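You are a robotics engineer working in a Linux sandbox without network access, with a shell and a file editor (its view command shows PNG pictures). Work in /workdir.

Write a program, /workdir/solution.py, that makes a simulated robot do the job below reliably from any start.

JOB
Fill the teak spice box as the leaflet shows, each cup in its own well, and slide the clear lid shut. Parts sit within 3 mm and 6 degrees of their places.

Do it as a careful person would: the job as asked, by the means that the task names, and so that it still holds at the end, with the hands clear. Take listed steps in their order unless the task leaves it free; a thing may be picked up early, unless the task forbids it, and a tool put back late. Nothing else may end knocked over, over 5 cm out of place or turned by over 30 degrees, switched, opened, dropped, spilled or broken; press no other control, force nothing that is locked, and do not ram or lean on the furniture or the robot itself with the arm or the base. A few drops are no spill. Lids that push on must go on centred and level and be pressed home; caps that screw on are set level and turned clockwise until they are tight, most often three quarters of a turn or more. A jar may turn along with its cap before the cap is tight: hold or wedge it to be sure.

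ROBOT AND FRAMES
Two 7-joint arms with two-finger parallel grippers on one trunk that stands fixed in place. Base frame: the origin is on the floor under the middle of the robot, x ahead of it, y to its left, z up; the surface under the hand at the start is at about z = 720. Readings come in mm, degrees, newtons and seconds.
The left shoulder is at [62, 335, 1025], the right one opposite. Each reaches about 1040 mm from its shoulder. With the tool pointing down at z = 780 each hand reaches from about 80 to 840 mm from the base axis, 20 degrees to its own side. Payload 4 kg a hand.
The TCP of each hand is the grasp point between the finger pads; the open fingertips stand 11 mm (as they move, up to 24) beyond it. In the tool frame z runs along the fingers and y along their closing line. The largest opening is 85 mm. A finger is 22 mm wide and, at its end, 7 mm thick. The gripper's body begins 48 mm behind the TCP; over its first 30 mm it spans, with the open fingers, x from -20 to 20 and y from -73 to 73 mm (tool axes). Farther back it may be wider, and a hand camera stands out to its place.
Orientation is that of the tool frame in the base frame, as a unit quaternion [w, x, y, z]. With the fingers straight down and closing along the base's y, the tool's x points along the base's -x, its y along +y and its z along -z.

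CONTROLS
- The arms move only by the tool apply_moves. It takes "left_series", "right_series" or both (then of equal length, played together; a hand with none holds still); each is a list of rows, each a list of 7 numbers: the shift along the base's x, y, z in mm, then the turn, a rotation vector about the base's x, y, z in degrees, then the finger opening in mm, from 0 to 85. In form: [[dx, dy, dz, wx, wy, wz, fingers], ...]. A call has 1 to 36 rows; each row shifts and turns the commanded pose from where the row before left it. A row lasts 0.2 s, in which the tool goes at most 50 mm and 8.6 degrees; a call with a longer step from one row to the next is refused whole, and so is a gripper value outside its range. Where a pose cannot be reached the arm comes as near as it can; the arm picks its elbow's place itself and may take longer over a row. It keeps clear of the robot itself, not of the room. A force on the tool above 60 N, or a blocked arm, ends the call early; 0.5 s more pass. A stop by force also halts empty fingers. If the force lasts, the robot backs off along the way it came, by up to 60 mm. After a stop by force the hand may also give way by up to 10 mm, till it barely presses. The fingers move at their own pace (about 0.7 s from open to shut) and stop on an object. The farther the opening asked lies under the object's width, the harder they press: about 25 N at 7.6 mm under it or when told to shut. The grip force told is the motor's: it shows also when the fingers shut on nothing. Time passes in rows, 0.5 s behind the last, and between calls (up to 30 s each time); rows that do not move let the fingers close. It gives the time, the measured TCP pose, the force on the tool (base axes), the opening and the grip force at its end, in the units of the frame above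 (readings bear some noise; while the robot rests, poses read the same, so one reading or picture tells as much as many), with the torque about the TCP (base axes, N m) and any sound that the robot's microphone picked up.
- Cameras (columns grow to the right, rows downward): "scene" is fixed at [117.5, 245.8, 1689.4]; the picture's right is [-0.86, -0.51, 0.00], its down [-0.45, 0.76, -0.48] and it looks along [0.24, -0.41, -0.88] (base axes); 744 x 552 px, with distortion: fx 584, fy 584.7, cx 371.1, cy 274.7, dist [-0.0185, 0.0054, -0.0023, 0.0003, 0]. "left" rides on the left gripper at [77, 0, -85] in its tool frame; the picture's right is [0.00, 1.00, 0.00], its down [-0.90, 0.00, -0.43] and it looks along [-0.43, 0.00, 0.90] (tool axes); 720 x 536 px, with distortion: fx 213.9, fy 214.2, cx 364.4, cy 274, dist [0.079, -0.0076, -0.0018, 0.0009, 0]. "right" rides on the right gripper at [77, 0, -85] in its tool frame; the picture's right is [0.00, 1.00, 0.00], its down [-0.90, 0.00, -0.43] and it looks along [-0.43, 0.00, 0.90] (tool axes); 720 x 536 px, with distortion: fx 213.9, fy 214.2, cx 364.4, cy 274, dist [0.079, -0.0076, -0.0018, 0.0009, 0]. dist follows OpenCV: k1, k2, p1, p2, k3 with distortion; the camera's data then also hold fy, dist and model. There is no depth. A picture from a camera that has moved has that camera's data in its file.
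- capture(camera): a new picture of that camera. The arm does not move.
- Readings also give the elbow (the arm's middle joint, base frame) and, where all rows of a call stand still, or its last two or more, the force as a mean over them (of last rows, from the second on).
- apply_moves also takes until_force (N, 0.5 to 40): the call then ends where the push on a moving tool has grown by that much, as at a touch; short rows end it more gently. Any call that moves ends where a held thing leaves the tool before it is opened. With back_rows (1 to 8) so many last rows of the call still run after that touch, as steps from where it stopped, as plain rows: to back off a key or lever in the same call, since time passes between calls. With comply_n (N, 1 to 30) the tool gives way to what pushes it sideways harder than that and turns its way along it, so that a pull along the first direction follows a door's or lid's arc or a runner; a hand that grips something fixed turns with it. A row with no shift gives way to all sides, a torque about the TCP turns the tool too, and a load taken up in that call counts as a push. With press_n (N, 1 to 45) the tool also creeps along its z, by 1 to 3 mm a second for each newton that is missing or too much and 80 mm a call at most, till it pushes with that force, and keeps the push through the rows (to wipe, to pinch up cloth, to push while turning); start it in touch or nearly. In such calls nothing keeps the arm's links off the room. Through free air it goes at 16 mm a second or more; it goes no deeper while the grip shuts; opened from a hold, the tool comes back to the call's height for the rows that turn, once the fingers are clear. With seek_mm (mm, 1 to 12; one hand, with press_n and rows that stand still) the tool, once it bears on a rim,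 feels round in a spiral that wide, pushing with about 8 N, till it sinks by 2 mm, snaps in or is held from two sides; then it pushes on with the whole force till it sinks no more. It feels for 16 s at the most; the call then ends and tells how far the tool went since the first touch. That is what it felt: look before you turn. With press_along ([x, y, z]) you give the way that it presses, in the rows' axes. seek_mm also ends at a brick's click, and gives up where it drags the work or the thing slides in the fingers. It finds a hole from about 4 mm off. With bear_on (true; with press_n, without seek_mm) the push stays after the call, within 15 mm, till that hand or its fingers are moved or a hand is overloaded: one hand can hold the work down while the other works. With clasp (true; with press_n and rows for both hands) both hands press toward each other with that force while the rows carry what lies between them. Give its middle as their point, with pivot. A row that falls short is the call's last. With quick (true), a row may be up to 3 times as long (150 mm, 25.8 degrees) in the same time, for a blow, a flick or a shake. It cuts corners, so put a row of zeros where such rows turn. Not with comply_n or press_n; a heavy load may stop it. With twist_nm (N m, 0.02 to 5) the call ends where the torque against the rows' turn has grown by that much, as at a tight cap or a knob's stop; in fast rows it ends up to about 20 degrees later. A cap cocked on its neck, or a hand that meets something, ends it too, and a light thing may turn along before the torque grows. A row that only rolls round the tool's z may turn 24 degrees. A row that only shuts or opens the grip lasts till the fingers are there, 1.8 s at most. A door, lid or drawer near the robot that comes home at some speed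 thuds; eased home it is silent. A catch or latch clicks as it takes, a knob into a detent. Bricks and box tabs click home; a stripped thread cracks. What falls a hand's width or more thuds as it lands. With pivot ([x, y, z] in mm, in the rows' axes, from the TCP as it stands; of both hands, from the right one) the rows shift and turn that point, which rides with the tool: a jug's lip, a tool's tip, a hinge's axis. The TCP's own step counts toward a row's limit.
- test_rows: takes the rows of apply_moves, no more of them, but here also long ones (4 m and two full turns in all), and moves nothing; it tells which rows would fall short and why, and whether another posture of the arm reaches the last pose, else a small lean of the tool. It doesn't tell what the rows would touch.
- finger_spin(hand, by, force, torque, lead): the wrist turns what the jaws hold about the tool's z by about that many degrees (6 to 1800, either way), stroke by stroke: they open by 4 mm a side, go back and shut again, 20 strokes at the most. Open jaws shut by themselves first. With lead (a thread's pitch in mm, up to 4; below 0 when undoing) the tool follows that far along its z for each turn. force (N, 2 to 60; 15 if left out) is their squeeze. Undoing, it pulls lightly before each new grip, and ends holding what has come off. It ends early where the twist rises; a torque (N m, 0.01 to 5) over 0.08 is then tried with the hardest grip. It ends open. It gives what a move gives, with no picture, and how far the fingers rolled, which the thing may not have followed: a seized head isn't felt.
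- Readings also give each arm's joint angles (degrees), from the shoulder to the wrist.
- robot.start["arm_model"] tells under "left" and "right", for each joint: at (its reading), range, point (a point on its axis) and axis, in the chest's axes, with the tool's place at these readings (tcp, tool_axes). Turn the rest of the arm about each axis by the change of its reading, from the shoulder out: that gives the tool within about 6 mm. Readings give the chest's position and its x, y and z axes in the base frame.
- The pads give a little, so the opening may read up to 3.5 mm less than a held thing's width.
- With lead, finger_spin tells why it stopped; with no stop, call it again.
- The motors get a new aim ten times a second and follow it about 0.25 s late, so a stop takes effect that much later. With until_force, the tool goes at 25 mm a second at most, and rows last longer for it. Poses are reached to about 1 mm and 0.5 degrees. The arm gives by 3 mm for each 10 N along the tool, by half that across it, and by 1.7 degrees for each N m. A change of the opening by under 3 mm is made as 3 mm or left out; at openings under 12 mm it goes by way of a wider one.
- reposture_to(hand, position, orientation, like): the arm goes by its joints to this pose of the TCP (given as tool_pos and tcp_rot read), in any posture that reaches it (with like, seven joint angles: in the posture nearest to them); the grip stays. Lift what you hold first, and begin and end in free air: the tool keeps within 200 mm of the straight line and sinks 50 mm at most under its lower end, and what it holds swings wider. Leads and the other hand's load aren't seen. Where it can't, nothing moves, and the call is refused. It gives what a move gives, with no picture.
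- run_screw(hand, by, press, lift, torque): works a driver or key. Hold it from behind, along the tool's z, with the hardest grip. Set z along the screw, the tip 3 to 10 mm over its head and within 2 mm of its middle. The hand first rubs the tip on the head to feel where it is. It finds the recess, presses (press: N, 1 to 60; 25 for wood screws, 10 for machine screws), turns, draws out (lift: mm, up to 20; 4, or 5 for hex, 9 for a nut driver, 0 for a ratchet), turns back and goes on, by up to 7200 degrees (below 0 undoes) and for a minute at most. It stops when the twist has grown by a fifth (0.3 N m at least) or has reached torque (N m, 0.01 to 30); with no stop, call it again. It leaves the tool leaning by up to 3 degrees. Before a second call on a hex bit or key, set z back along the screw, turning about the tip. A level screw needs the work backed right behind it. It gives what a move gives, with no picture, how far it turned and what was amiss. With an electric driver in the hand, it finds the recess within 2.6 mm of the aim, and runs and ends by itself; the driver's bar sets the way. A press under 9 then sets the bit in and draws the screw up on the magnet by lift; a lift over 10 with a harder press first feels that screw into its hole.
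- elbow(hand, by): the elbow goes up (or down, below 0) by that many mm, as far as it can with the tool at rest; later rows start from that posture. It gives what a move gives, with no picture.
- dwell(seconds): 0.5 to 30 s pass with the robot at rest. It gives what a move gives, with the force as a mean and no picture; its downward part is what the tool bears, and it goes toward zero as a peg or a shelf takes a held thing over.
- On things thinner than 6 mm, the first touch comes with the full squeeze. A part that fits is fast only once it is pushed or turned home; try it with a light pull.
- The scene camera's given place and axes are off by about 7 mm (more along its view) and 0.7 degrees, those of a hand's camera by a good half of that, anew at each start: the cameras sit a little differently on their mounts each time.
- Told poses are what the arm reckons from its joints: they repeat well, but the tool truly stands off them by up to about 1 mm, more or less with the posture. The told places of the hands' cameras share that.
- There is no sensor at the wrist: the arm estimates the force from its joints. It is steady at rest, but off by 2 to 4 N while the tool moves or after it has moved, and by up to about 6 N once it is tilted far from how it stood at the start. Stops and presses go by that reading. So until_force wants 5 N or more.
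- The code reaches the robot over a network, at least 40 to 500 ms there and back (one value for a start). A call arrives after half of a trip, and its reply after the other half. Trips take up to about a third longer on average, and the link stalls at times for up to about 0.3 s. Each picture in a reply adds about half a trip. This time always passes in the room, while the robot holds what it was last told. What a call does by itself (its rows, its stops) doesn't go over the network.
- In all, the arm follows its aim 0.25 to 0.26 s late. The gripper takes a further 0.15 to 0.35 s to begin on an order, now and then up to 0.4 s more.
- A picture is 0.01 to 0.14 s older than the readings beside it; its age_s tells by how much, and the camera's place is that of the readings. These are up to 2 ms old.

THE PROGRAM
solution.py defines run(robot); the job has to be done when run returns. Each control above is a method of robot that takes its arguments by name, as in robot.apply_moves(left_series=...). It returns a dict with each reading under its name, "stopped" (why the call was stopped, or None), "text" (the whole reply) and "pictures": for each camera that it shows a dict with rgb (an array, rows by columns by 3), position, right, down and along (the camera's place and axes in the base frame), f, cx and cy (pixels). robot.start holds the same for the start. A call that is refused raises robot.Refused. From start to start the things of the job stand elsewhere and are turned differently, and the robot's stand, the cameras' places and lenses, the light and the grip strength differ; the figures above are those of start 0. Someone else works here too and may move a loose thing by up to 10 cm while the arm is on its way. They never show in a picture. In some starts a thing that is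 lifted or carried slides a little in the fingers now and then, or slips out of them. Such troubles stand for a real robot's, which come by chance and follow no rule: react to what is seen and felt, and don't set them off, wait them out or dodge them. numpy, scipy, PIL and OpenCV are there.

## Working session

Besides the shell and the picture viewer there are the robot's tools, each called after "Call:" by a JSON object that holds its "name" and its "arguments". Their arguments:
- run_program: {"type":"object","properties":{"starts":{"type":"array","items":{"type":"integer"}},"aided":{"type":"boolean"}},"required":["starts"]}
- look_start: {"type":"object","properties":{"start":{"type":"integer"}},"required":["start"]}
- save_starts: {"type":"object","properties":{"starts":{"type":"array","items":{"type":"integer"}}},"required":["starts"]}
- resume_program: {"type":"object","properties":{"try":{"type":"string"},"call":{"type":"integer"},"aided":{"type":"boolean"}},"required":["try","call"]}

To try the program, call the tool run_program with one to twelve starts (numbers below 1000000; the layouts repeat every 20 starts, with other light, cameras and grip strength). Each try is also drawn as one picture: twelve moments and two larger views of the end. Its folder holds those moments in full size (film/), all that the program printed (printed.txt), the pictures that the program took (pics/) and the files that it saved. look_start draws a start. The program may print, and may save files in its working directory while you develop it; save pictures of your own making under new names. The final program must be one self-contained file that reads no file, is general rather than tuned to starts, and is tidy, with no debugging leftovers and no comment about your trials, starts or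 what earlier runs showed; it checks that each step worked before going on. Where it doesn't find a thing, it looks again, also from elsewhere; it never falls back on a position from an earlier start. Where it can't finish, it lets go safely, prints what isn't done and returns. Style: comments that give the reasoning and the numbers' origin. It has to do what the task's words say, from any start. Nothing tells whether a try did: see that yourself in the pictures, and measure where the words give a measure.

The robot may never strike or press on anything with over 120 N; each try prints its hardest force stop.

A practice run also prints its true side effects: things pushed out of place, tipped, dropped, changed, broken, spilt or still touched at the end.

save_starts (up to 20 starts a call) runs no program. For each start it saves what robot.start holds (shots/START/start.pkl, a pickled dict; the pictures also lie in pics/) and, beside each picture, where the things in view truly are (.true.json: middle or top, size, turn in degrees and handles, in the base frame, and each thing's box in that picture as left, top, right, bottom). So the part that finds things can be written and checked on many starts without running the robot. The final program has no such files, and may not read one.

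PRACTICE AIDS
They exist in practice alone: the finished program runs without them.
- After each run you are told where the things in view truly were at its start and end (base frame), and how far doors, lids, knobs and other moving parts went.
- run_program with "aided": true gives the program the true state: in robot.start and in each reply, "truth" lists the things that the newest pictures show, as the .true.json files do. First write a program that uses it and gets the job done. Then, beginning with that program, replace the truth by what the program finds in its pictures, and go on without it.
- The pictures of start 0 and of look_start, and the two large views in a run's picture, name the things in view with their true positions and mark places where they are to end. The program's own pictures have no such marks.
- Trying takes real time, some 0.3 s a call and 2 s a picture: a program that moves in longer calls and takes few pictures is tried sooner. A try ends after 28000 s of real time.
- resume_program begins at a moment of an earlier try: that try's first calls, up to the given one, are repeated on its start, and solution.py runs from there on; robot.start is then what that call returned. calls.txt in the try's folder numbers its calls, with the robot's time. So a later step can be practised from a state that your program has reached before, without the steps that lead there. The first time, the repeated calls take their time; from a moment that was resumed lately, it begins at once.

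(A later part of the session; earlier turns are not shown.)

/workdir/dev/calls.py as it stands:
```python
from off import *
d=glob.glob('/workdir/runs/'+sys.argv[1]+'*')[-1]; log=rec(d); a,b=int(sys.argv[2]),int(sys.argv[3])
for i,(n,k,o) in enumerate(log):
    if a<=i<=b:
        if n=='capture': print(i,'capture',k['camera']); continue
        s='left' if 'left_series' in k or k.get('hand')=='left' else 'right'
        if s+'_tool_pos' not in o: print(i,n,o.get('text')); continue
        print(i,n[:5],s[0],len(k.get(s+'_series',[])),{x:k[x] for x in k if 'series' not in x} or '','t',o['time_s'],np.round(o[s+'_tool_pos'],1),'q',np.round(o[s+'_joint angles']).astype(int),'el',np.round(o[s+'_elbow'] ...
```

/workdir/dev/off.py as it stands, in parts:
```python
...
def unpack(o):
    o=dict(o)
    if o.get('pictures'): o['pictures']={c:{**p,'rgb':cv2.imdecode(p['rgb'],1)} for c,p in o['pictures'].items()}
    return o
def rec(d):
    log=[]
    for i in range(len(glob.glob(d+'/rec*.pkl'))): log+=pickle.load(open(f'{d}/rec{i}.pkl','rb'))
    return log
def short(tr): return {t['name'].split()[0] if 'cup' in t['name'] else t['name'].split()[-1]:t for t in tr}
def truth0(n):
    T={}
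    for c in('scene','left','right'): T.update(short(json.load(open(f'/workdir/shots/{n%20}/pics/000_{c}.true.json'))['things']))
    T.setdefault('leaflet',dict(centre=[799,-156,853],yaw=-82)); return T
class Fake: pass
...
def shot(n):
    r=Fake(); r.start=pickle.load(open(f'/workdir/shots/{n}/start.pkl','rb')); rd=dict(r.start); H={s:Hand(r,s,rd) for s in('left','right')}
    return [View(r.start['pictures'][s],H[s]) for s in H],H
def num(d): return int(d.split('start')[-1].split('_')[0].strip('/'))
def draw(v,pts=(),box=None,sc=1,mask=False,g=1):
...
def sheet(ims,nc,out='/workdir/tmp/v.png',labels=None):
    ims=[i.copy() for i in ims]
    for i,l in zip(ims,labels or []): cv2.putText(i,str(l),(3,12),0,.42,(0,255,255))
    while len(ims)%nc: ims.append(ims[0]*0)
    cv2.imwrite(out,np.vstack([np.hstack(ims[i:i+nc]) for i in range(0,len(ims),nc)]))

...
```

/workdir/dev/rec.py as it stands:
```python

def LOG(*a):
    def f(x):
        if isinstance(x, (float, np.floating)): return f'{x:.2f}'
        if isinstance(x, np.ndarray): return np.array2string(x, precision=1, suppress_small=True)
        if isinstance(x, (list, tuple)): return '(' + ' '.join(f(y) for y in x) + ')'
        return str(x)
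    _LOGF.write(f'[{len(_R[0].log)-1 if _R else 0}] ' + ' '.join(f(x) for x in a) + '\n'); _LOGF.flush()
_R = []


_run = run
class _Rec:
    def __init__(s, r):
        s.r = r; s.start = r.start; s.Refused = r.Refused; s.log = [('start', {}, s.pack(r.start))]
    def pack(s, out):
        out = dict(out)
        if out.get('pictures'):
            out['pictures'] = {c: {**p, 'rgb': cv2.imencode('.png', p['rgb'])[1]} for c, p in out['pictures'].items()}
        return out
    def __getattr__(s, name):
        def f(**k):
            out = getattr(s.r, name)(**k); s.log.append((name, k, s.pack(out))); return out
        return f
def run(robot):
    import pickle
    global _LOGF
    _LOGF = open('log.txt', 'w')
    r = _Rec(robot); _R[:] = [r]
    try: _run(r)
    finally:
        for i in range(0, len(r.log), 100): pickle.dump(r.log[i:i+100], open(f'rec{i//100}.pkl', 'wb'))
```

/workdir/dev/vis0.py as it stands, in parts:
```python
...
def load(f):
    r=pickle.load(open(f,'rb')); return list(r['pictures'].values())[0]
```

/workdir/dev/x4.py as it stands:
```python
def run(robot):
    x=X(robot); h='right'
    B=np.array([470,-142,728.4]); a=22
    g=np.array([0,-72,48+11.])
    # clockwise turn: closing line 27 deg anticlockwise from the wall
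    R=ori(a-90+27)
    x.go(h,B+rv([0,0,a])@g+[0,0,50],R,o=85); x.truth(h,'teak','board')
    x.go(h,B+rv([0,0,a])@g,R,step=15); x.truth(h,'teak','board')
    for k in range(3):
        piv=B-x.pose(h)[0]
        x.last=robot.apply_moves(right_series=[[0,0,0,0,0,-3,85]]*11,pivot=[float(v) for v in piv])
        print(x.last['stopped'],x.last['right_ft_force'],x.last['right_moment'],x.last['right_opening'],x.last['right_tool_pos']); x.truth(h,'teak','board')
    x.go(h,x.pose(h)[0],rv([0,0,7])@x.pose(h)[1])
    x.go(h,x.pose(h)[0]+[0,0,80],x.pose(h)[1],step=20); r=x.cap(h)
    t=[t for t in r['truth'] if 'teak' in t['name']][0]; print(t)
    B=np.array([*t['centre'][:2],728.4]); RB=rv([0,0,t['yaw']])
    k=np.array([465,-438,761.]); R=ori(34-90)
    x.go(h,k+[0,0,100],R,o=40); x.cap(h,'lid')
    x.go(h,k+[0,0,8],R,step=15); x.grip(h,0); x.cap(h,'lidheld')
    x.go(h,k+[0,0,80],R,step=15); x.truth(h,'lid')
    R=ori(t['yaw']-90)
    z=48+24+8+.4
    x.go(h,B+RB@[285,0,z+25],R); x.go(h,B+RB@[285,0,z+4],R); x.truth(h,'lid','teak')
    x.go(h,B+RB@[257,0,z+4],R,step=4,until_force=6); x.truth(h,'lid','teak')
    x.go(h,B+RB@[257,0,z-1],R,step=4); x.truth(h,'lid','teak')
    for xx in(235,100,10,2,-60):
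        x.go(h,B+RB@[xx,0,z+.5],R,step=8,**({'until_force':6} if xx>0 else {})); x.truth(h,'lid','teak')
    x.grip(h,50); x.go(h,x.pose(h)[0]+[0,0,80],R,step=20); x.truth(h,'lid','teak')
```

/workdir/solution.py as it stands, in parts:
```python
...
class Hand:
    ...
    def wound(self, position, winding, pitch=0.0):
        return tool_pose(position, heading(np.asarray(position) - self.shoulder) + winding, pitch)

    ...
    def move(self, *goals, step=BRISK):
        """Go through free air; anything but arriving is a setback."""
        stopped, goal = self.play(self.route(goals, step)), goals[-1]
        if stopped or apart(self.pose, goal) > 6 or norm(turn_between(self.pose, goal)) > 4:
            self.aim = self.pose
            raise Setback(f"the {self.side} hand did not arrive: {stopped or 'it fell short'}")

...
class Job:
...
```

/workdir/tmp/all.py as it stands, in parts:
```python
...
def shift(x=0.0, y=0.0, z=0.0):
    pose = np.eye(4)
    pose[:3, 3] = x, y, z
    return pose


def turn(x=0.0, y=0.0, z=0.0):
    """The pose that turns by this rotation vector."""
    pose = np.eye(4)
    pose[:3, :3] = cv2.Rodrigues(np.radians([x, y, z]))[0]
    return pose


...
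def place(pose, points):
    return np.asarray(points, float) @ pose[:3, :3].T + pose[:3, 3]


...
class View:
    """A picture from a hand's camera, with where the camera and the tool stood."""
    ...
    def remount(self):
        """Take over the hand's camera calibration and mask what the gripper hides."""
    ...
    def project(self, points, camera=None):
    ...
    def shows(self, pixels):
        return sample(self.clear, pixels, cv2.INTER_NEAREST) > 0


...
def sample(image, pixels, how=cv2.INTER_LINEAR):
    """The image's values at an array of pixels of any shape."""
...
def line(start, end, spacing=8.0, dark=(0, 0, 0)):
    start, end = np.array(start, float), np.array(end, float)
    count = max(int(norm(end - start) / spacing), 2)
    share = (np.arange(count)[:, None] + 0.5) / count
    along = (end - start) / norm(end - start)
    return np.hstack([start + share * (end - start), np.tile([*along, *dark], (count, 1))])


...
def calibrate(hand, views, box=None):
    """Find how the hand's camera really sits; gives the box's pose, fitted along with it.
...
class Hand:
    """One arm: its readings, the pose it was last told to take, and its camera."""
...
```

```bash
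cd /workdir/dev; python3 calls.py 008_start58 0 30 | grep ' r ' | cut -c1-200; python3 calls.py 008_start58 238 250 | cut -c1-260; python3 calls.py 008_start43 100 211 | grep ' r ' | cut -c1-130 | awk 'NR%4==0'; python3 - <<'E'
from off import *
for n in range(20):
    s=pickle.load(open(f'/workdir/shots/{n}/start.pkl','rb')); print(n,np.round(s['left_tool_pos']),np.round(s['left_joint angles']),np.round(s['right_tool_pos']),np.round(s['right_joint angles']))
print(s['arm_model']['right']['range'])
E
```

```text
0 start r 0  t 0.0 [ 436.7 -143.3 1073.5] q [ -2  19 -39  83  12  82 142] el [ 195 -340 1423] F [0. 0. 0.] op 85.3 
1 apply r 14  t 3.6 [ 289.3 -460.6  999.1] q [-38  -2  -7 118   0  64 122] el [  41 -322 1445] F [ 0.1 -0.8 -0.1] op 85.3 
7 apply r 14  t 16.7 [429.7  60.  950. ] q [ 22  38 -35  78  12  66  63] el [ 301 -242 1358] F [ 0.7 -1.3  0.9] op 85.3 
9 apply r 13  t 20.7 [ 429.9 -141.6  930.1] q [ 14  17 -14 112   3  42   9] el [ 177 -306 1428] F [ 0.3 -1.3  1.4] op 85.3 
11 apply r 13  t 24.7 [ 430.  -300.8  929.7] q [ 20  13  11 117   8  45 -60] el [ 152 -302 1434] F [-0.1 -0.8  0. ] op 85.3 
13 apply r 7  t 27.8 [ 430.  -500.5  980.1] q [-50  13 -26 107   3  52  19] el [ 116 -406 1435] F [ 0.1 -0.4  0.4] op 85.3 
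15 apply r 16  t 48.2 [378.1  65.2 872.8] q [ 30  44 -40  86  33  64 -18] el [ 317 -192 1328] F [ 0.2 -1.4  1.4] op 58.4 
17 apply r 5  t 50.6 [376.   60.8 797.9] q [ 28  48 -37  95  37  48 -21] el [ 337 -188 1308] F [ 1.1 -1.1 -1. ] op 58.4 
19 apply r 9 {'until_force': 6.0} t 53.9 [378.5  63.9 768.3] q [ 30  52 -36  93  39  48 -22] el [ 351 -172 1285] F [ 0.  -0.2 -0.1] op 58.4 
20 apply r 1  t 55.4 [378.5  64.  768.5] q [ 29  53 -37  92  39  48 -22] el [ 353 -173 1283] F [-0.4  0.1  0.5] op 44.1 
21 apply r 4  t 57.0 [377.9  64.1 779.9] q [ 29  52 -37  92  38  50 -21] el [ 349 -177 1289] F [ 0.  -0.9 -1.1] op 44.1 
22 apply r 20  t 61.9 [ 564.3 -131.9  834. ] q [  1  50 -37  82  32  59  -2] el [ 377 -330 1301] F [-0.6 -1.4  0.3] op 43.7 
24 apply r 2  t 63.9 [ 565.1 -130.7  833.1] q [  1  49 -37  82  32  59  -2] el [ 377 -329 1302] F [-0.2 -0.7 -0.6] op 43.7 
25 apply r 12 {'until_force': 6.0} t 67.0 [ 564.6 -130.6  788.6] q [  2  53 -34  84  34  53  -4] el [ 393 -322 1282] F [0.9 0.2 0.5] op 43.7 stopped in row 11 (right hand): the force on the tool chang
26 apply r 3 {'press_n': 8, 'seek_mm': 4} t 85.0 [ 565.6 -133.8  778.1] q [  3  53 -33  85  34  51  -3] el [ 395 -321 1280] F [-1.1  6.8  6.2] op 43.3 
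27 apply r 1  t 86.9 [ 565.8 -133.8  778.2] q [  3  53 -33  85  34  51  -3] el [ 395 -321 1280] F [-0.2 -1.1  0.2] op 49.6 
28 apply r 6  t 89.0 [ 564.5 -141.2  817.5] q [  2  50 -34  84  31  56  -1] el [ 378 -328 1300] F [-0.5 -1.5  0.6] op 49.6 
30 apply r 1  t 90.5 [ 564.4 -141.1  817.2] q [  2  50 -34  84  31  56  -1] el [ 379 -328 1300] F [-0.7 -1.5  0.8] op 49.6 
238 apply l 9 {'until_force': 6.0} t 634.7 [531.8 223.2 772.2] q [157 -59 122 100  60  58 -29] el [ 397  455 1244] F [ 1.7 -1.6  2.2] op 58.4 
239 apply l 1  t 636.2 [532.  223.3 772.6] q [157 -59 122 100  60  58 -29] el [ 397  455 1245] F [ 1.8 -1.7  2.4] op 44.1 
240 apply l 4  t 637.9 [532.  223.7 784.5] q [157 -58 121 100  59  59 -28] el [ 392  457 1251] F [ 1.3  0.3 -1.2] op 44.1 
241 apply l 21  t 641.8 [473.7  36.  864.6] q [175 -68  94  91  68  86 -33] el [ 447  349 1189] F [-0.4 -0.4  1.3] op 44.1 
242 capture left
243 apply l 1  t 643.8 [474.   36.2 865. ] q [175 -68  94  91  68  86 -33] el [ 447  349 1190] F [ 0.1 -0.6  1.8] op 49.6 
244 apply l 3  t 645.2 [473.4  36.5 899.8] q [175 -65  92  89  65  89 -32] el [ 438  349 1209] F [ 0.6 -0.7  1. ] op 49.6 
245 apply l 18  t 649.7 [480.2 230.3 979.1] q [148 -62  81  87  52 102 102] el [ 380  515 1227] F [ 1.  -2.   0.5] op 85.3 
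246 capture left
247 apply l 7  t 652.5 [480.4  30.4 929.8] q [171 -60  96  83  52  82  54] el [ 420  374 1239] F [0.5 0.1 1.4] op 85.3 
248 capture left
249 apply l 12  t 655.8 [345.9 331.3 979.5] q [110 -42  72 118  38  79  35] el [ 164  590 1339] F [ 1.9 -1.5  1.6] op 85.3 stopped in row 10 (left hand): the arm was blocked (upper arm on something outside); the commanded pose is now the measured one
107 apply r 10 {'until_force': 6.0} t 251.5 [499.9 110.4 766.2] q [ 40  59 -11  65  11  57  -7] el [ 340 -105 1244] F [ 0.2 -1.2  
112 apply r 2  t 259.9 [ 486.7 -186.5  827.5] q [ 11  35 -11 104   9  40   8] el [ 296 -291 1371] F [ 0.5 -1.4  0.5] op 44.0 
116 apply r 6  t 270.0 [ 485.3 -189.9  819.3] q [ 11  36 -10 105   9  39   8] el [ 301 -290 1367] F [ 0.9 -1.1 -1. ] op 48.8 
123 apply r 1  t 279.2 [608.8 -16.4 759.7] q [27 60 -7 62  8 58 -4] el [ 389 -171 1234] F [ 0.1 -1.6  2.7] op 44.0 
128 apply r 13 {'until_force': 6.0} t 289.6 [ 492.3 -251.6  776.8] q [  2  40 -12 108  13  33  28] el [ 331 -329 1347] F [-0.6 -2.
134 apply r 5  t 298.3 [377.7 202.2 795.6] q [ 57  71 -12  33  12  92  -4] el [ 282   -1 1165] F [ 0.8 -1.6 -0.4] op 57.6 
139 apply r 20  t 308.5 [411.9 -67.4 834.1] q [ 27  34 -14 105  12  42   2] el [ 272 -229 1374] F [ 0.3 -1.4  1.4] op 44.0 
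144 apply r 6  t 316.6 [412.1 -67.6 820.9] q [ 27  35 -14 106  12  40   2] el [ 279 -226 1369] F [ 0.3 -1.1 -1.4] op 48.8 
151 apply r 1  t 324.7 [283.7 -62.8 753.6] q [ 40  41 -14 117  16  32  -6] el [ 275 -160 1345] F [ 1.5 -0.8  2.1] op 44.4 
156 apply r 14 {'until_force': 6.0} t 334.6 [ 417.6 -130.6  782. ] q [ 24  40  -9 106  10  42  -4] el [ 311 -227 1346] F [-2.2 -0.
161 apply r 12  t 344.2 [267.1 198.8 863.1] q [ 56  45 -21  77  15  58  -3] el [ 232  -89 1324] F [ 0.5 -2.1 -0.1] op 58.4 
167 apply r 4  t 351.6 [267.3 198.3 767.8] q [ 60  55 -17  76  18  54  -6] el [ 237  -37 1269] F [-0.6 -1.8 -1.8] op 44.0 
172 apply r 3 {'press_n': 8, 'seek_mm': 4} t 364.4 [ 420.7 -195.5  777.4] q [ 15  37  -8 116  10  30   4] el [ 303 -269 1363] F [-
179 apply r 1  t 372.1 [426.  133.1 877.4] q [ 44  50 -15  62  11  73   2] el [ 295 -108 1294] F [ 0.9 -1.1 -0.2] op 58.4 
189 apply r 13  t 394.9 [ 430.6 -141.3  928.9] q [ 26  16   2 112  -4  42  16] el [ 167 -283 1429] F [ 0.3 -2.1  0.1] op 85.2 
197 apply r 4  t 422.1 [426.5 124.9 801.4] q [ 31  50 -31  87  30  41   4] el [ 337 -169 1298] F [ 0.4 -1.5  0.5] op 58.4 
202 apply r 23  t 432.9 [ 427.4 -258.   829.3] q [ -9  31 -28 117  24  38  15] el [ 271 -371 1387] F [-0.2 -2.   0.7] op 44.4 
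207 apply r 1  t 443.3 [ 427.8 -258.2  775.4] q [-11  36 -22 126  27  15  17] el [ 299 -380 1368] F [ 0.1 -1.5  1.5] op 48.8 
0 [ 454.   69. 1035.] [ 20.  25. -20.  79.   8.  78. 139.] [ 470. -274. 1039.] [-39.  37. -82.  89.  36.  86. 136.]
1 [ 496.  223. 1025.] [-20.  29. -53.  84.  24.  78. 145.] [ 479. -257. 1064.] [-33.  32. -73.  83.  30.  87. 141.]
2 [ 517.  167. 1018.] [ -4.  31. -41.  78.  20.  78. 144.] [ 463. -285. 1020.] [-42.  41. -86.  93.  41.  86. 133.]
3 [ 489.  236. 1060.] [-20.  25. -50.  81.  19.  82. 150.] [ 489. -237. 1031.] [-27.  32. -64.  85.  29.  81. 141.]
4 [536.  90. 993.] [  8.  38. -37.  70.  22.  79. 138.] [ 563. -444.  997.] [  20.   40.   63.   76.  -35.   84. -140.]
5 [ 511.  186. 1035.] [ -8.  29. -43.  78.  20.  80. 146.] [ 493. -229. 1068.] [-25.  31. -65.  79.  28.  87. 142.]
6 [ 453.   79. 1071.] [ 20.  23. -19.  75.   7.  84. 141.] [ 524. -442. 1007.] [  17.   30.   50.   84.  -23.   77. -146.]
7 [ 475.  263. 1013.] [-17.  21. -37.  91.  13.  72. 158.] [ 529. -124. 1014.] [  4.  33. -34.  72.  18.  80. 142.]
8 [ 450.   94. 1063.] [ 18.  22. -20.  78.   7.  82. 142.] [ 464. -284. 1012.] [-42.  42. -87.  94.  42.  85. 132.]
9 [ 458.  293. 1071.] [-12.  14. -22.  87.   5.  80. 170.] [ 519. -158. 1002.] [ -2.  32. -39.  79.  20.  76. 143.]
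10 [ 516.  172. 1039.] [ -4.  29. -39.  76.  18.  81. 146.] [ 495. -224. 1062.] [-23.  31. -63.  79.  28.  86. 142.]
11 [ 457.  295. 1070.] [-43.  30. -78.  87.  29.  87. 145.] [ 505. -199. 1031.] [-18.  33. -59.  80.  28.  82. 140.]
12 [ 510.  188. 1047.] [-11.  30. -48.  76.  22.  83. 144.] [ 424. -178. 1088.] [ -8.  15. -41.  85.  10.  84. 147.]
13 [ 509.  192. 1011.] [-10.  30. -43.  82.  20.  76. 145.] [ 487. -242. 1054.] [-28.  30. -65.  82.  27.  84. 143.]
14 [ 475.  264. 1054.] [-35.  32. -73.  85.  30.  85. 142.] [ 495. -224. 1008.] [-25.  35. -66.  86.  33.  80. 137.]
15 [ 461.  288. 1043.] [-42.  32. -77.  90.  32.  84. 142.] [ 436. -147. 1064.] [ -3.  20. -42.  84.  13.  81. 141.]
16 [ 475.  264. 1022.] [-10.  19. -25.  90.   8.  73. 163.] [ 520. -161. 1036.] [ -3.  30. -39.  74.  19.  81. 145.]
17 [ 485.  247. 1070.] [-31.  34. -74.  80.  32.  89. 139.] [ 496. -222. 1045.] [-17.  27. -49.  81.  20.  81. 148.]
18 [ 512.  308. 1047.] [-32.  30. -58.  80.  26.  83. 154.] [536. -88. 989.] [ 12.  36. -28.  71.  16.  77. 141.]
19 [505. 201. 999.] [-13.  31. -48.  85.  23.  75. 144.] [ 497. -219. 1023.] [-18.  29. -51.  84.  22.  78. 146.]
[[-175.0, 175.0], [-126.0, 126.0], [-175.0, 175.0], [2.0, 145.0], [-175.0, 175.0], [-117.0, 117.0], [-175.0, 175.0]]
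```

```bash
cd /workdir/dev; cat > t13.py <<'E'
from off import *
ims=[]
for n in range(20):
    V,H=shot(n)
    for v in V: calibrate(v.hand,[v])
    st=pickle.load(open(f'/workdir/shots/{n}/start.pkl','rb'))
    f=Fake(); f.pose=shift(0,0,5000); f.opening=85; f.mount_error=np.zeros(6)
    sv=View(st['pictures']['scene'],f); sv.clear[1:-1,1:-1]=1
    xs,ys=np.arange(1100,-100,-4.5),np.arange(900,-1050,-4.5)
    Y,X=np.meshgrid(ys,xs); g=np.stack([X,Y,0*X+720],-1); im=np.zeros((*X.shape,3),np.uint8)
    for v in (V[1],V[0],sv):
        px=v.project(g); ok=v.shows(px)
        if v is V[0]: ok&=Y>-100
        im[ok]=sample(v.rgb,px)[ok]
    im=np.ascontiguousarray(im[...,::-1])
    for y in(400,500,600,-600,-800): cv2.line(im,(int((900-y)/4.5),0),(int((900-y)/4.5),400),(0,255,0) if y!=500 else (0,0,255))
    for x in(200,): cv2.line(im,(0,int((1100-x)/4.5)),(500,int((1100-x)/4.5)),(0,255,0))
    ims.append(im)
sheet(ims,4,labels=range(20))
E
python3 t13.py
```

```text
(no output)
```

View /workdir/tmp/v.png

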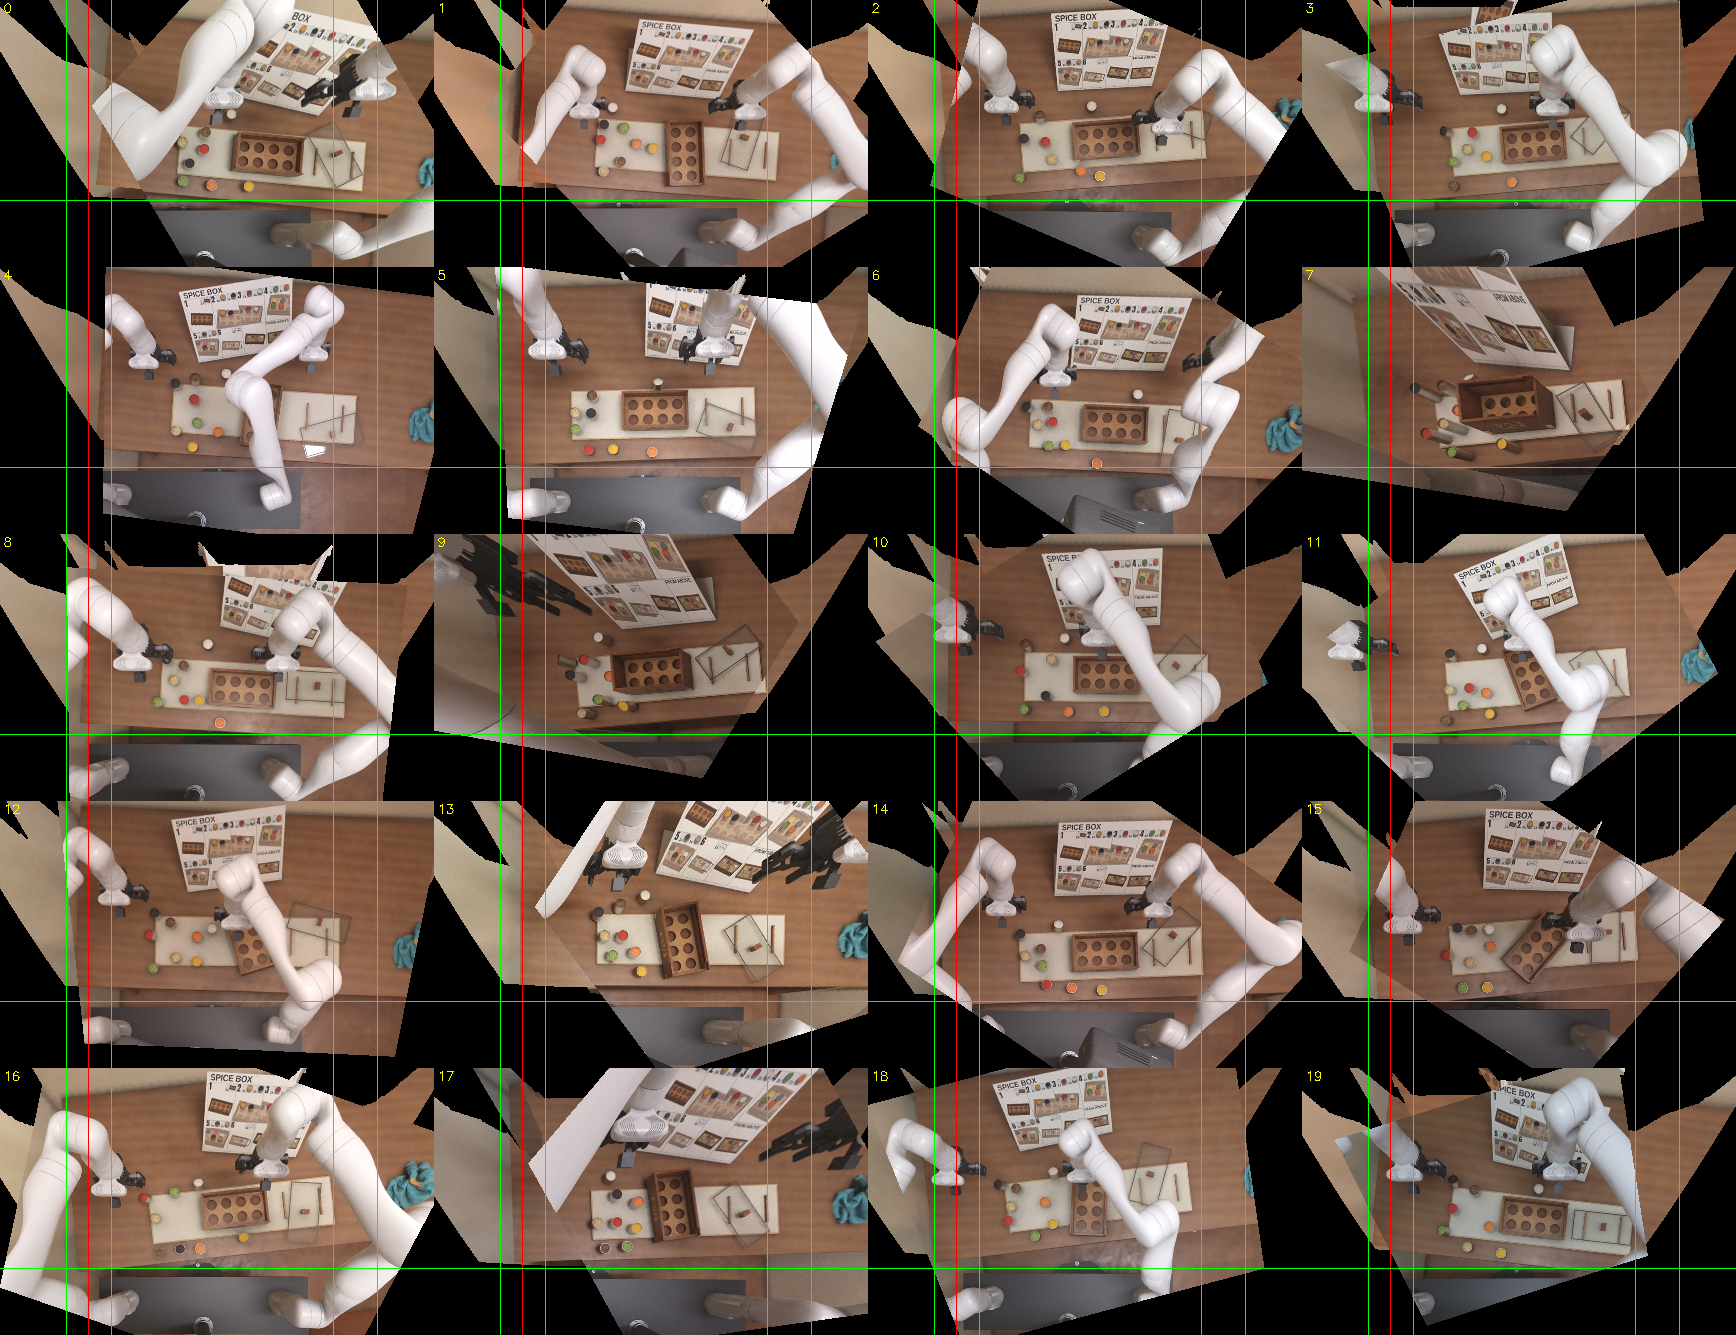

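```bash
cd /workdir/dev; python3 - <<'E'
from off import *
log=rec('/workdir/runs/008_start58')
print(log[26][2]['text'][:700]); print(log[26][2].keys())
log=rec('/workdir/runs/008_start43'); print(log[26][2]['text'][:400])
E
grep -E "in hand|touch|seek|plan" ../runs/008_start58/log.txt | head -12 | cut -c1-150; grep -E "in hand|touch|seek" ../runs/008_start52/log.txt | cut -c1-150
cat > x5.py <<'E'
def run(robot):
    j=Job(robot); R,L=j.right,j.left
    def show(tag,o,s): print(tag,o['time_s'],o[s+'_tool_pos'],o[s+'_joint angles'],o[s+'_elbow'],o['stopped'],o['text'].split('\n')[0][:150])
    o=robot.elbow(hand='right',by=200); show('elbow',o,'right')
    o=robot.elbow(hand='right',by=200); show('elbow',o,'right')
    o=robot.elbow(hand='left',by=200); show('elbow',o,'left')
    R.readings.update(o); R.aim=R.pose
    R.move(R.wound((470,-300,930),130,-10)); show('move',R.readings,'right')
    o=R.readings; q=o['right_joint angles']
    o=robot.reposture_to(hand='right',position=o['right_tool_pos'],orientation=o['right_tcp_rot'],like=[5,20,0,q[3],0,q[5],-50]); show('repost',o,'right')
E
cat p[0-9]_*.py x5.py rec.py > ../solution.py
```

```text
time_s: 85.0
left_tool_pos: [290.2, 460.4, 1000.1]
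left_tcp_rot: [-0.001, 0.972, -0.234, 0.001]
left_ft_force: [-0.3, 0.0, 1.8]
left_mean force: [-0.25, 0.08, 1.86]
left_moment: [0.13, -0.16, -0.09]
left_opening: 85.3
left_grasp_force: 0.1
left_joint angles: [-49.6, -2.3, -18.9, 117.7, -0.8, 64.4, 58.1]
left_elbow: [43.1, 319.0, 1445.0]
right_tool_pos: [565.6, -133.8, 778.1]
right_tcp_rot: [-0.005, 0.929, 0.37, 0.007]
right_ft_force: [-1.1, 6.8, 6.2]
right_mean force: [-0.38, -1.23, 7.72]
right_moment: [0.08, 0.1, 0.0]
right_opening: 43.3
right_grasp_force: 22.7
right_joint angles: [2.6, 53.2, -32.9, 85.3, 33.5, 50.8, -2.7]
right_elbow: [395.0, -321.1, 1280.0]
right joints allow a turn about
dict_keys(['stopped', 'text', 'time_s', 'left_tool_pos', 'left_tcp_rot', 'left_ft_force', 'left_mean force', 'left_moment', 'left_opening', 'left_grasp_force', 'left_joint angles', 'left_elbow', 'right_tool_pos', 'right_tcp_rot', 'right_ft_force', 'right_mean force', 'right_moment', 'right_opening', 'right_grasp_force', 'right_joint angles', 'right_elbow', "right joints allow a turn about the tool's z of", 'the right tool went since the first touch', 'chest position', 'chest axes', 'truth', 'pictures'])
time_s: 62.5
left_tool_pos: [289.5, 460.7, 1000.8]
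left_tcp_rot: [0.001, 0.973, -0.232, 0.001]
left_ft_force: [1.2, -0.3, -0.7]
left_mean force: [1.29, -0.25, -0.71]
left_moment: [0.15, 0.14, -0.02]
left_opening: 85.2
left_grasp_force: 0.1
left_joint angles: [-13.1, -3.3, 16.1, 118.5, 0.9, 64.6, 55.6]
left_elbow: [36.9, 330.0, 1445.0]
right_tool_pos: [474.7, -62.6, 771.6]
right_tcp_rot: [-0.014, 0
[14] plan turmeric right 6.63 58.00 0.00 45.00
[23] in hand 0.56 [-1.1  0.   0. ] 0.73 | 0.62 [ 1.2 -0.  -3.6] -0.35
[25] touch at 7.37 [0.9 0.2 0.5]
[26] after seek -3.13 [-2.7  2.9  3.1] [-1.1  6.8  6.2] None
[45] plan mustard left 5.19 58.00 0.00 -60.00
[96] plan mustard left 5.19 58.00 0.00 -60.00
[115] plan chilli right 4.20 58.00 0.00 75.00
[124] in hand 0.58 [-0.1 -0.   0. ] -0.76 | 0.61 [ 1.1 -0.  -1.6] -1.02
[126] touch at -0.95 [ 0.4 -0.7  0.6]
[129] plan urad left 10.75 58.00 10.00 -135.00
[149] plan urad left 10.75 58.00 10.00 -135.00
[184] plan urad left 10.75 58.00 10.00 -135.00
[24] in hand 0.42 [2.9 0.  0. ] -7.37 | 0.63 [-2.5 -0.   6.3] -4.27
[26] touch at 7.13 [-0.8 -2.8  2.3]
[27] after seek 2.53 [-2.7  1.8 -2.7] [ 1.4 -3.6  1.2] stopped in row 3 (right hand): it sank and bears again, or is held from two sides; the commande
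[28] in hand 0.51 [1.1 0.  0. ] -1.00 | 0.51 [ 1.7  0.  -1.5] -2.14
```

Call:
{"name": "run_program", "arguments": {"starts": [0], "aided": true}}

```text
start 0: the program ran to its end; ended at 14 s after 5 calls; force stops 0; side effects: none; picture: runs/009_start0/film.png
truly, at the start (base frame, mm): teak spice box middle [398.0, -269.0, 759.0], turned -96.0 degrees; turmeric cup middle [265.0, -192.0, 738.0], turned -154.0 degrees; mustard cup middle [364.0, 64.0, 747.0], turned 5.0 degrees; chilli cup middle [425.0, 2.0, 747.0], turned -96.0 degrees; urad cup middle [580.0, -120.0, 738.0], turned 60.0 degrees; fennel cup middle [289.0, 91.0, 738.0], turned -129.0 degrees; lentil cup middle [270.0, -32.0, 738.0], turned -105.0 degrees; cumin cup middle [496.0, -5.0, 747.0], turned -96.0 degrees; coriander cup middle [456.0, 94.0, 747.0], turned -149.0 degrees; clear sliding lid middle [405.0, -573.0, 749.0], turned 27.0 degrees; spice box board middle [395.0, -304.0, 728.0], turned -96.0 degrees; spice box leaflet middle [729.0, -337.0, 853.0], turned -104.0 degrees
truly, at the end (base frame, mm): teak spice box middle [398.0, -269.0, 759.0], turned -96.0 degrees; turmeric cup middle [265.0, -192.0, 738.0], turned -154.0 degrees; mustard cup middle [364.0, 64.0, 747.0], turned 5.0 degrees; chilli cup middle [425.0, 2.0, 747.0], turned -96.0 degrees; urad cup middle [580.0, -120.0, 738.0], turned 60.0 degrees; fennel cup middle [289.0, 91.0, 738.0], turned -129.0 degrees; lentil cup middle [270.0, -32.0, 738.0], turned -105.0 degrees; cumin cup middle [496.0, -5.0, 747.0], turned -96.0 degrees; coriander cup middle [456.0, 94.0, 747.0], turned -149.0 degrees; clear sliding lid middle [405.0, -573.0, 749.0], turned 27.0 degrees; spice box board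 middle [395.0, -304.0, 728.0], turned -96.0 degrees; spice box leaflet middle [729.0, -337.0, 853.0], turned -104.0 degrees
elbow 3.2 [469.9, -274.2, 1038.9] [0.4, 15.5, -9.5, 89.9, 2.6, 74.6, 169.8] [172.0, -335.0, 1431.0] None time_s: 3.2
elbow 4.1 [469.9, -274.2, 1038.7] [0.4, 15.5, -9.5, 89.9, 2.6, 74.6, 169.7] [171.9, -335.0, 1430.0] None time_s: 4.1
elbow 5.0 [454.3, 69.1, 1035.0] [20.4, 24.7, -20.2, 78.6, 8.5, 78.2, 139.3] [225.1, 275.1, 1408.1] None time_s: 5.0
move 12.3 [469.8, -300.6, 930.1] [36.8, 19.4, 34.7, 110.5, -4.6, 46.9, -46.6] [178.8, -249.0, 1420.0] None time_s: 12.3
repost 14.4 [469.6, -300.8, 930.0] [15.6, 17.6, 6.9, 109.8, 8.4, 47.1, -59.9] [184.9, -301.1, 1426.1] None time_s: 14.4
```

```bash
cd /workdir/dev; python3 - <<'E'
from off import *
log=rec('/workdir/runs/008_start58')
for i in(25,26,27,28): print(i,np.round(log[i][1]['right_series'],2)[-6:].tolist(),[l for l in log[i][2]['text'].split('\n') if not l.startswith(('left','chest','right_j','right_el','right joints'))])
for d in sorted(glob.glob('/workdir/runs/008*')):
    log=rec(d)
    for i,(n,k,o) in enumerate(log):
        if 'seek_mm' in k:
            s='left' if 'left_series' in k else 'right'
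            print(d[-7:],i,round(o['time_s']-log[i-1][2]['time_s'],1),np.subtract(o[s+'_tool_pos'],log[i-1][2][s+'_tool_pos']),o.get(f'the {s} tool went since the first touch'),(o['stopped'] or '')[30:70])
E
```

```text
25 [[0.0, 0.0, -4.98, 0.0, 0.0, 0.0, 34.0], [0.0, 0.0, -4.98, 0.0, 0.0, 0.0, 34.0], [0.0, 0.0, -4.98, 0.0, 0.0, 0.0, 34.0], [0.0, 0.0, -4.98, 0.0, 0.0, 0.0, 34.0], [0.0, 0.0, -4.98, 0.0, 0.0, 0.0, 34.0], [0.0, 0.0, 0.0, 0.0, -0.0, -0.0, 34.0]] ['time_s: 67.0', 'right_tool_pos: [564.6, -130.6, 788.6]', 'right_tcp_rot: [-0.001, 0.93, 0.367, 0.004]', 'right_ft_force: [0.9, 0.2, 0.5]', 'right_moment: [-0.14, 0.12, 0.27]', 'right_opening: 43.7', 'right_grasp_force: 22.6', "stopped in row 11 (right hand): the force on the tool changed by as much as was asked; the commanded pose now lies on the row's line, as far along as the tool got"]
26 [[0.0, 0.0, 0.0, 0.0, 0.0, 0.0, 34.0], [0.0, 0.0, 0.0, 0.0, 0.0, 0.0, 34.0], [0.0, 0.0, 0.0, 0.0, 0.0, 0.0, 34.0]] ['time_s: 85.0', 'right_tool_pos: [565.6, -133.8, 778.1]', 'right_tcp_rot: [-0.005, 0.929, 0.37, 0.007]', 'right_ft_force: [-1.1, 6.8, 6.2]', 'right_mean force: [-0.38, -1.23, 7.72]', 'right_moment: [0.08, 0.1, 0.0]', 'right_opening: 43.3', 'right_grasp_force: 22.7', 'the right tool went since the first touch: [0.6, -3.5, -1.3]']
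27 [[0.0, 0.0, 0.0, 0.0, 0.0, 0.0, 49.0]] ['time_s: 86.9', 'right_tool_pos: [565.8, -133.8, 778.2]', 'right_tcp_rot: [-0.005, 0.929, 0.37, 0.007]', 'right_ft_force: [-0.2, -1.1, 0.2]', 'right_mean force: [-0.43, -0.9, 0.4]', 'right_moment: [0.0, 0.09, 0.02]', 'right_opening: 49.6', 'right_grasp_force: 0.0']
28 [[0.0, 0.0, 9.0, -0.0, 0.0, 0.0, 49.0], [0.0, 0.0, 9.0, 0.0, 0.0, 0.0, 49.0], [0.0, 0.0, 9.0, 0.0, 0.0, 0.0, 49.0], [0.0, 0.0, 9.0, 0.0, 0.0, 0.0, 49.0], [0.0, 0.0, 9.0, 0.0, 0.0, 0.0, 49.0], [0.0, 0.0, 0.0, 0.0, -0.0, -0.0, 49.0]] ['time_s: 89.0', 'right_tool_pos: [564.5, -141.2, 817.5]', 'right_tcp_rot: [-0.001, 0.931, 0.366, 0.002]', 'right_ft_force: [-0.5, -1.5, 0.6]', 'right_moment: [0.2, -0.02, 0.1]', 'right_opening: 49.6', 'right_grasp_force: 0.0']
start43 26 3.3 [-0.8 -0.3 -9.6] [-0.8, -0.7, -9.6]  it sank and bears again, or is held fro
start43 43 8.5 [ -3.8   0.6 -11.6] [-4.1, 1.0, -11.7] it sank and bears again, or is held from
start43 114 4.4 [ -1.2  -2.7 -11.7] [-1.1, -3.0, -11.8]  it sank and bears again, or is held fro
start43 157 2.8 [ -2.2  -1.2 -10. ] [-2.0, -1.2, -10.1]  it sank and bears again, or is held fro
start43 172 2.6 [ -0.4  -0.1 -10.4] [0.3, 0.2, -9.7]  it sank and bears again, or is held fro
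start43 206 4.6 [ 0.5 -0.3 -9.6] [0.2, -0.4, -9.7]  it sank and bears again, or is held fro
start52 27 8.6 [ 0.3 -1.3 -4.6] [0.8, -1.4, -4.0]  it sank and bears again, or is held fro
start58 26 18.0 [  1.   -3.2 -10.5] [0.6, -3.5, -1.3] 
```

```bash
cd /workdir/dev; cat >> off.py <<'E'
def some(d,calls):
    """views at these call numbers, calibrated as in the run"""
    d=glob.glob('/workdir/runs/'+d+'*')[-1] if not d.startswith('/') else d
    log=rec(d); r=Fake(); r.start=unpack(log[0][2]); rd=dict(r.start); H={s:Hand(r,s,rd) for s in('left','right')}; V={}; first=[]
    for i,(n,k,o) in enumerate(log[1:],1):
        if n=='capture':
            if i in calls or len(first)<6:
                v=View(unpack(o)['pictures'][k['camera']],H[k['camera']]); v.truth=short(o.get('truth',[])); v.call=i
                if i in calls: V[i]=v
                if len(first)<6:
                    first.append(v)
                    if len(first)==6:
                        f=d+'/mount.pkl'
                        if not os.path.exists(f):
                            T=truth0(num(d)); box=shift(*T['box']['centre'][:2],728.6)@turn(z=T['box']['yaw'])
                            for h in H.values(): vs=[w for w in first if w.hand is h]; calibrate(h,vs); calibrate(h,vs,box)
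                            pickle.dump({s:H[s].mount_error for s in H},open(f,'wb'))
                        for s,m in pickle.load(open(f,'rb')).items(): H[s].mount_error=m
                        for w in first: w.remount()
        else: rd.update(o)
    return [V[i] for i in calls]
def logged(d,word):
    d=glob.glob('/workdir/runs/'+d+'*')[-1] if not d.startswith('/') else d
    return [(int(l[1:l.index(']')]),l.strip()) for l in open(d+'/log.txt') if word in l]
E
cat > t14.py <<'E'
from off import *
ims=[]
for d in('008_start43','008_start58'):
    for v in some(d,[c for c,l in logged(d,'in hand')]):
        c=v.project(place(v.tool,[0,0,12])); ims.append(draw(v,[],(c[0]-54,c[1]-54,108,108),4,g=.8))
sheet(ims,4)
E
python3 t14.py
```

```text
(no output)
```

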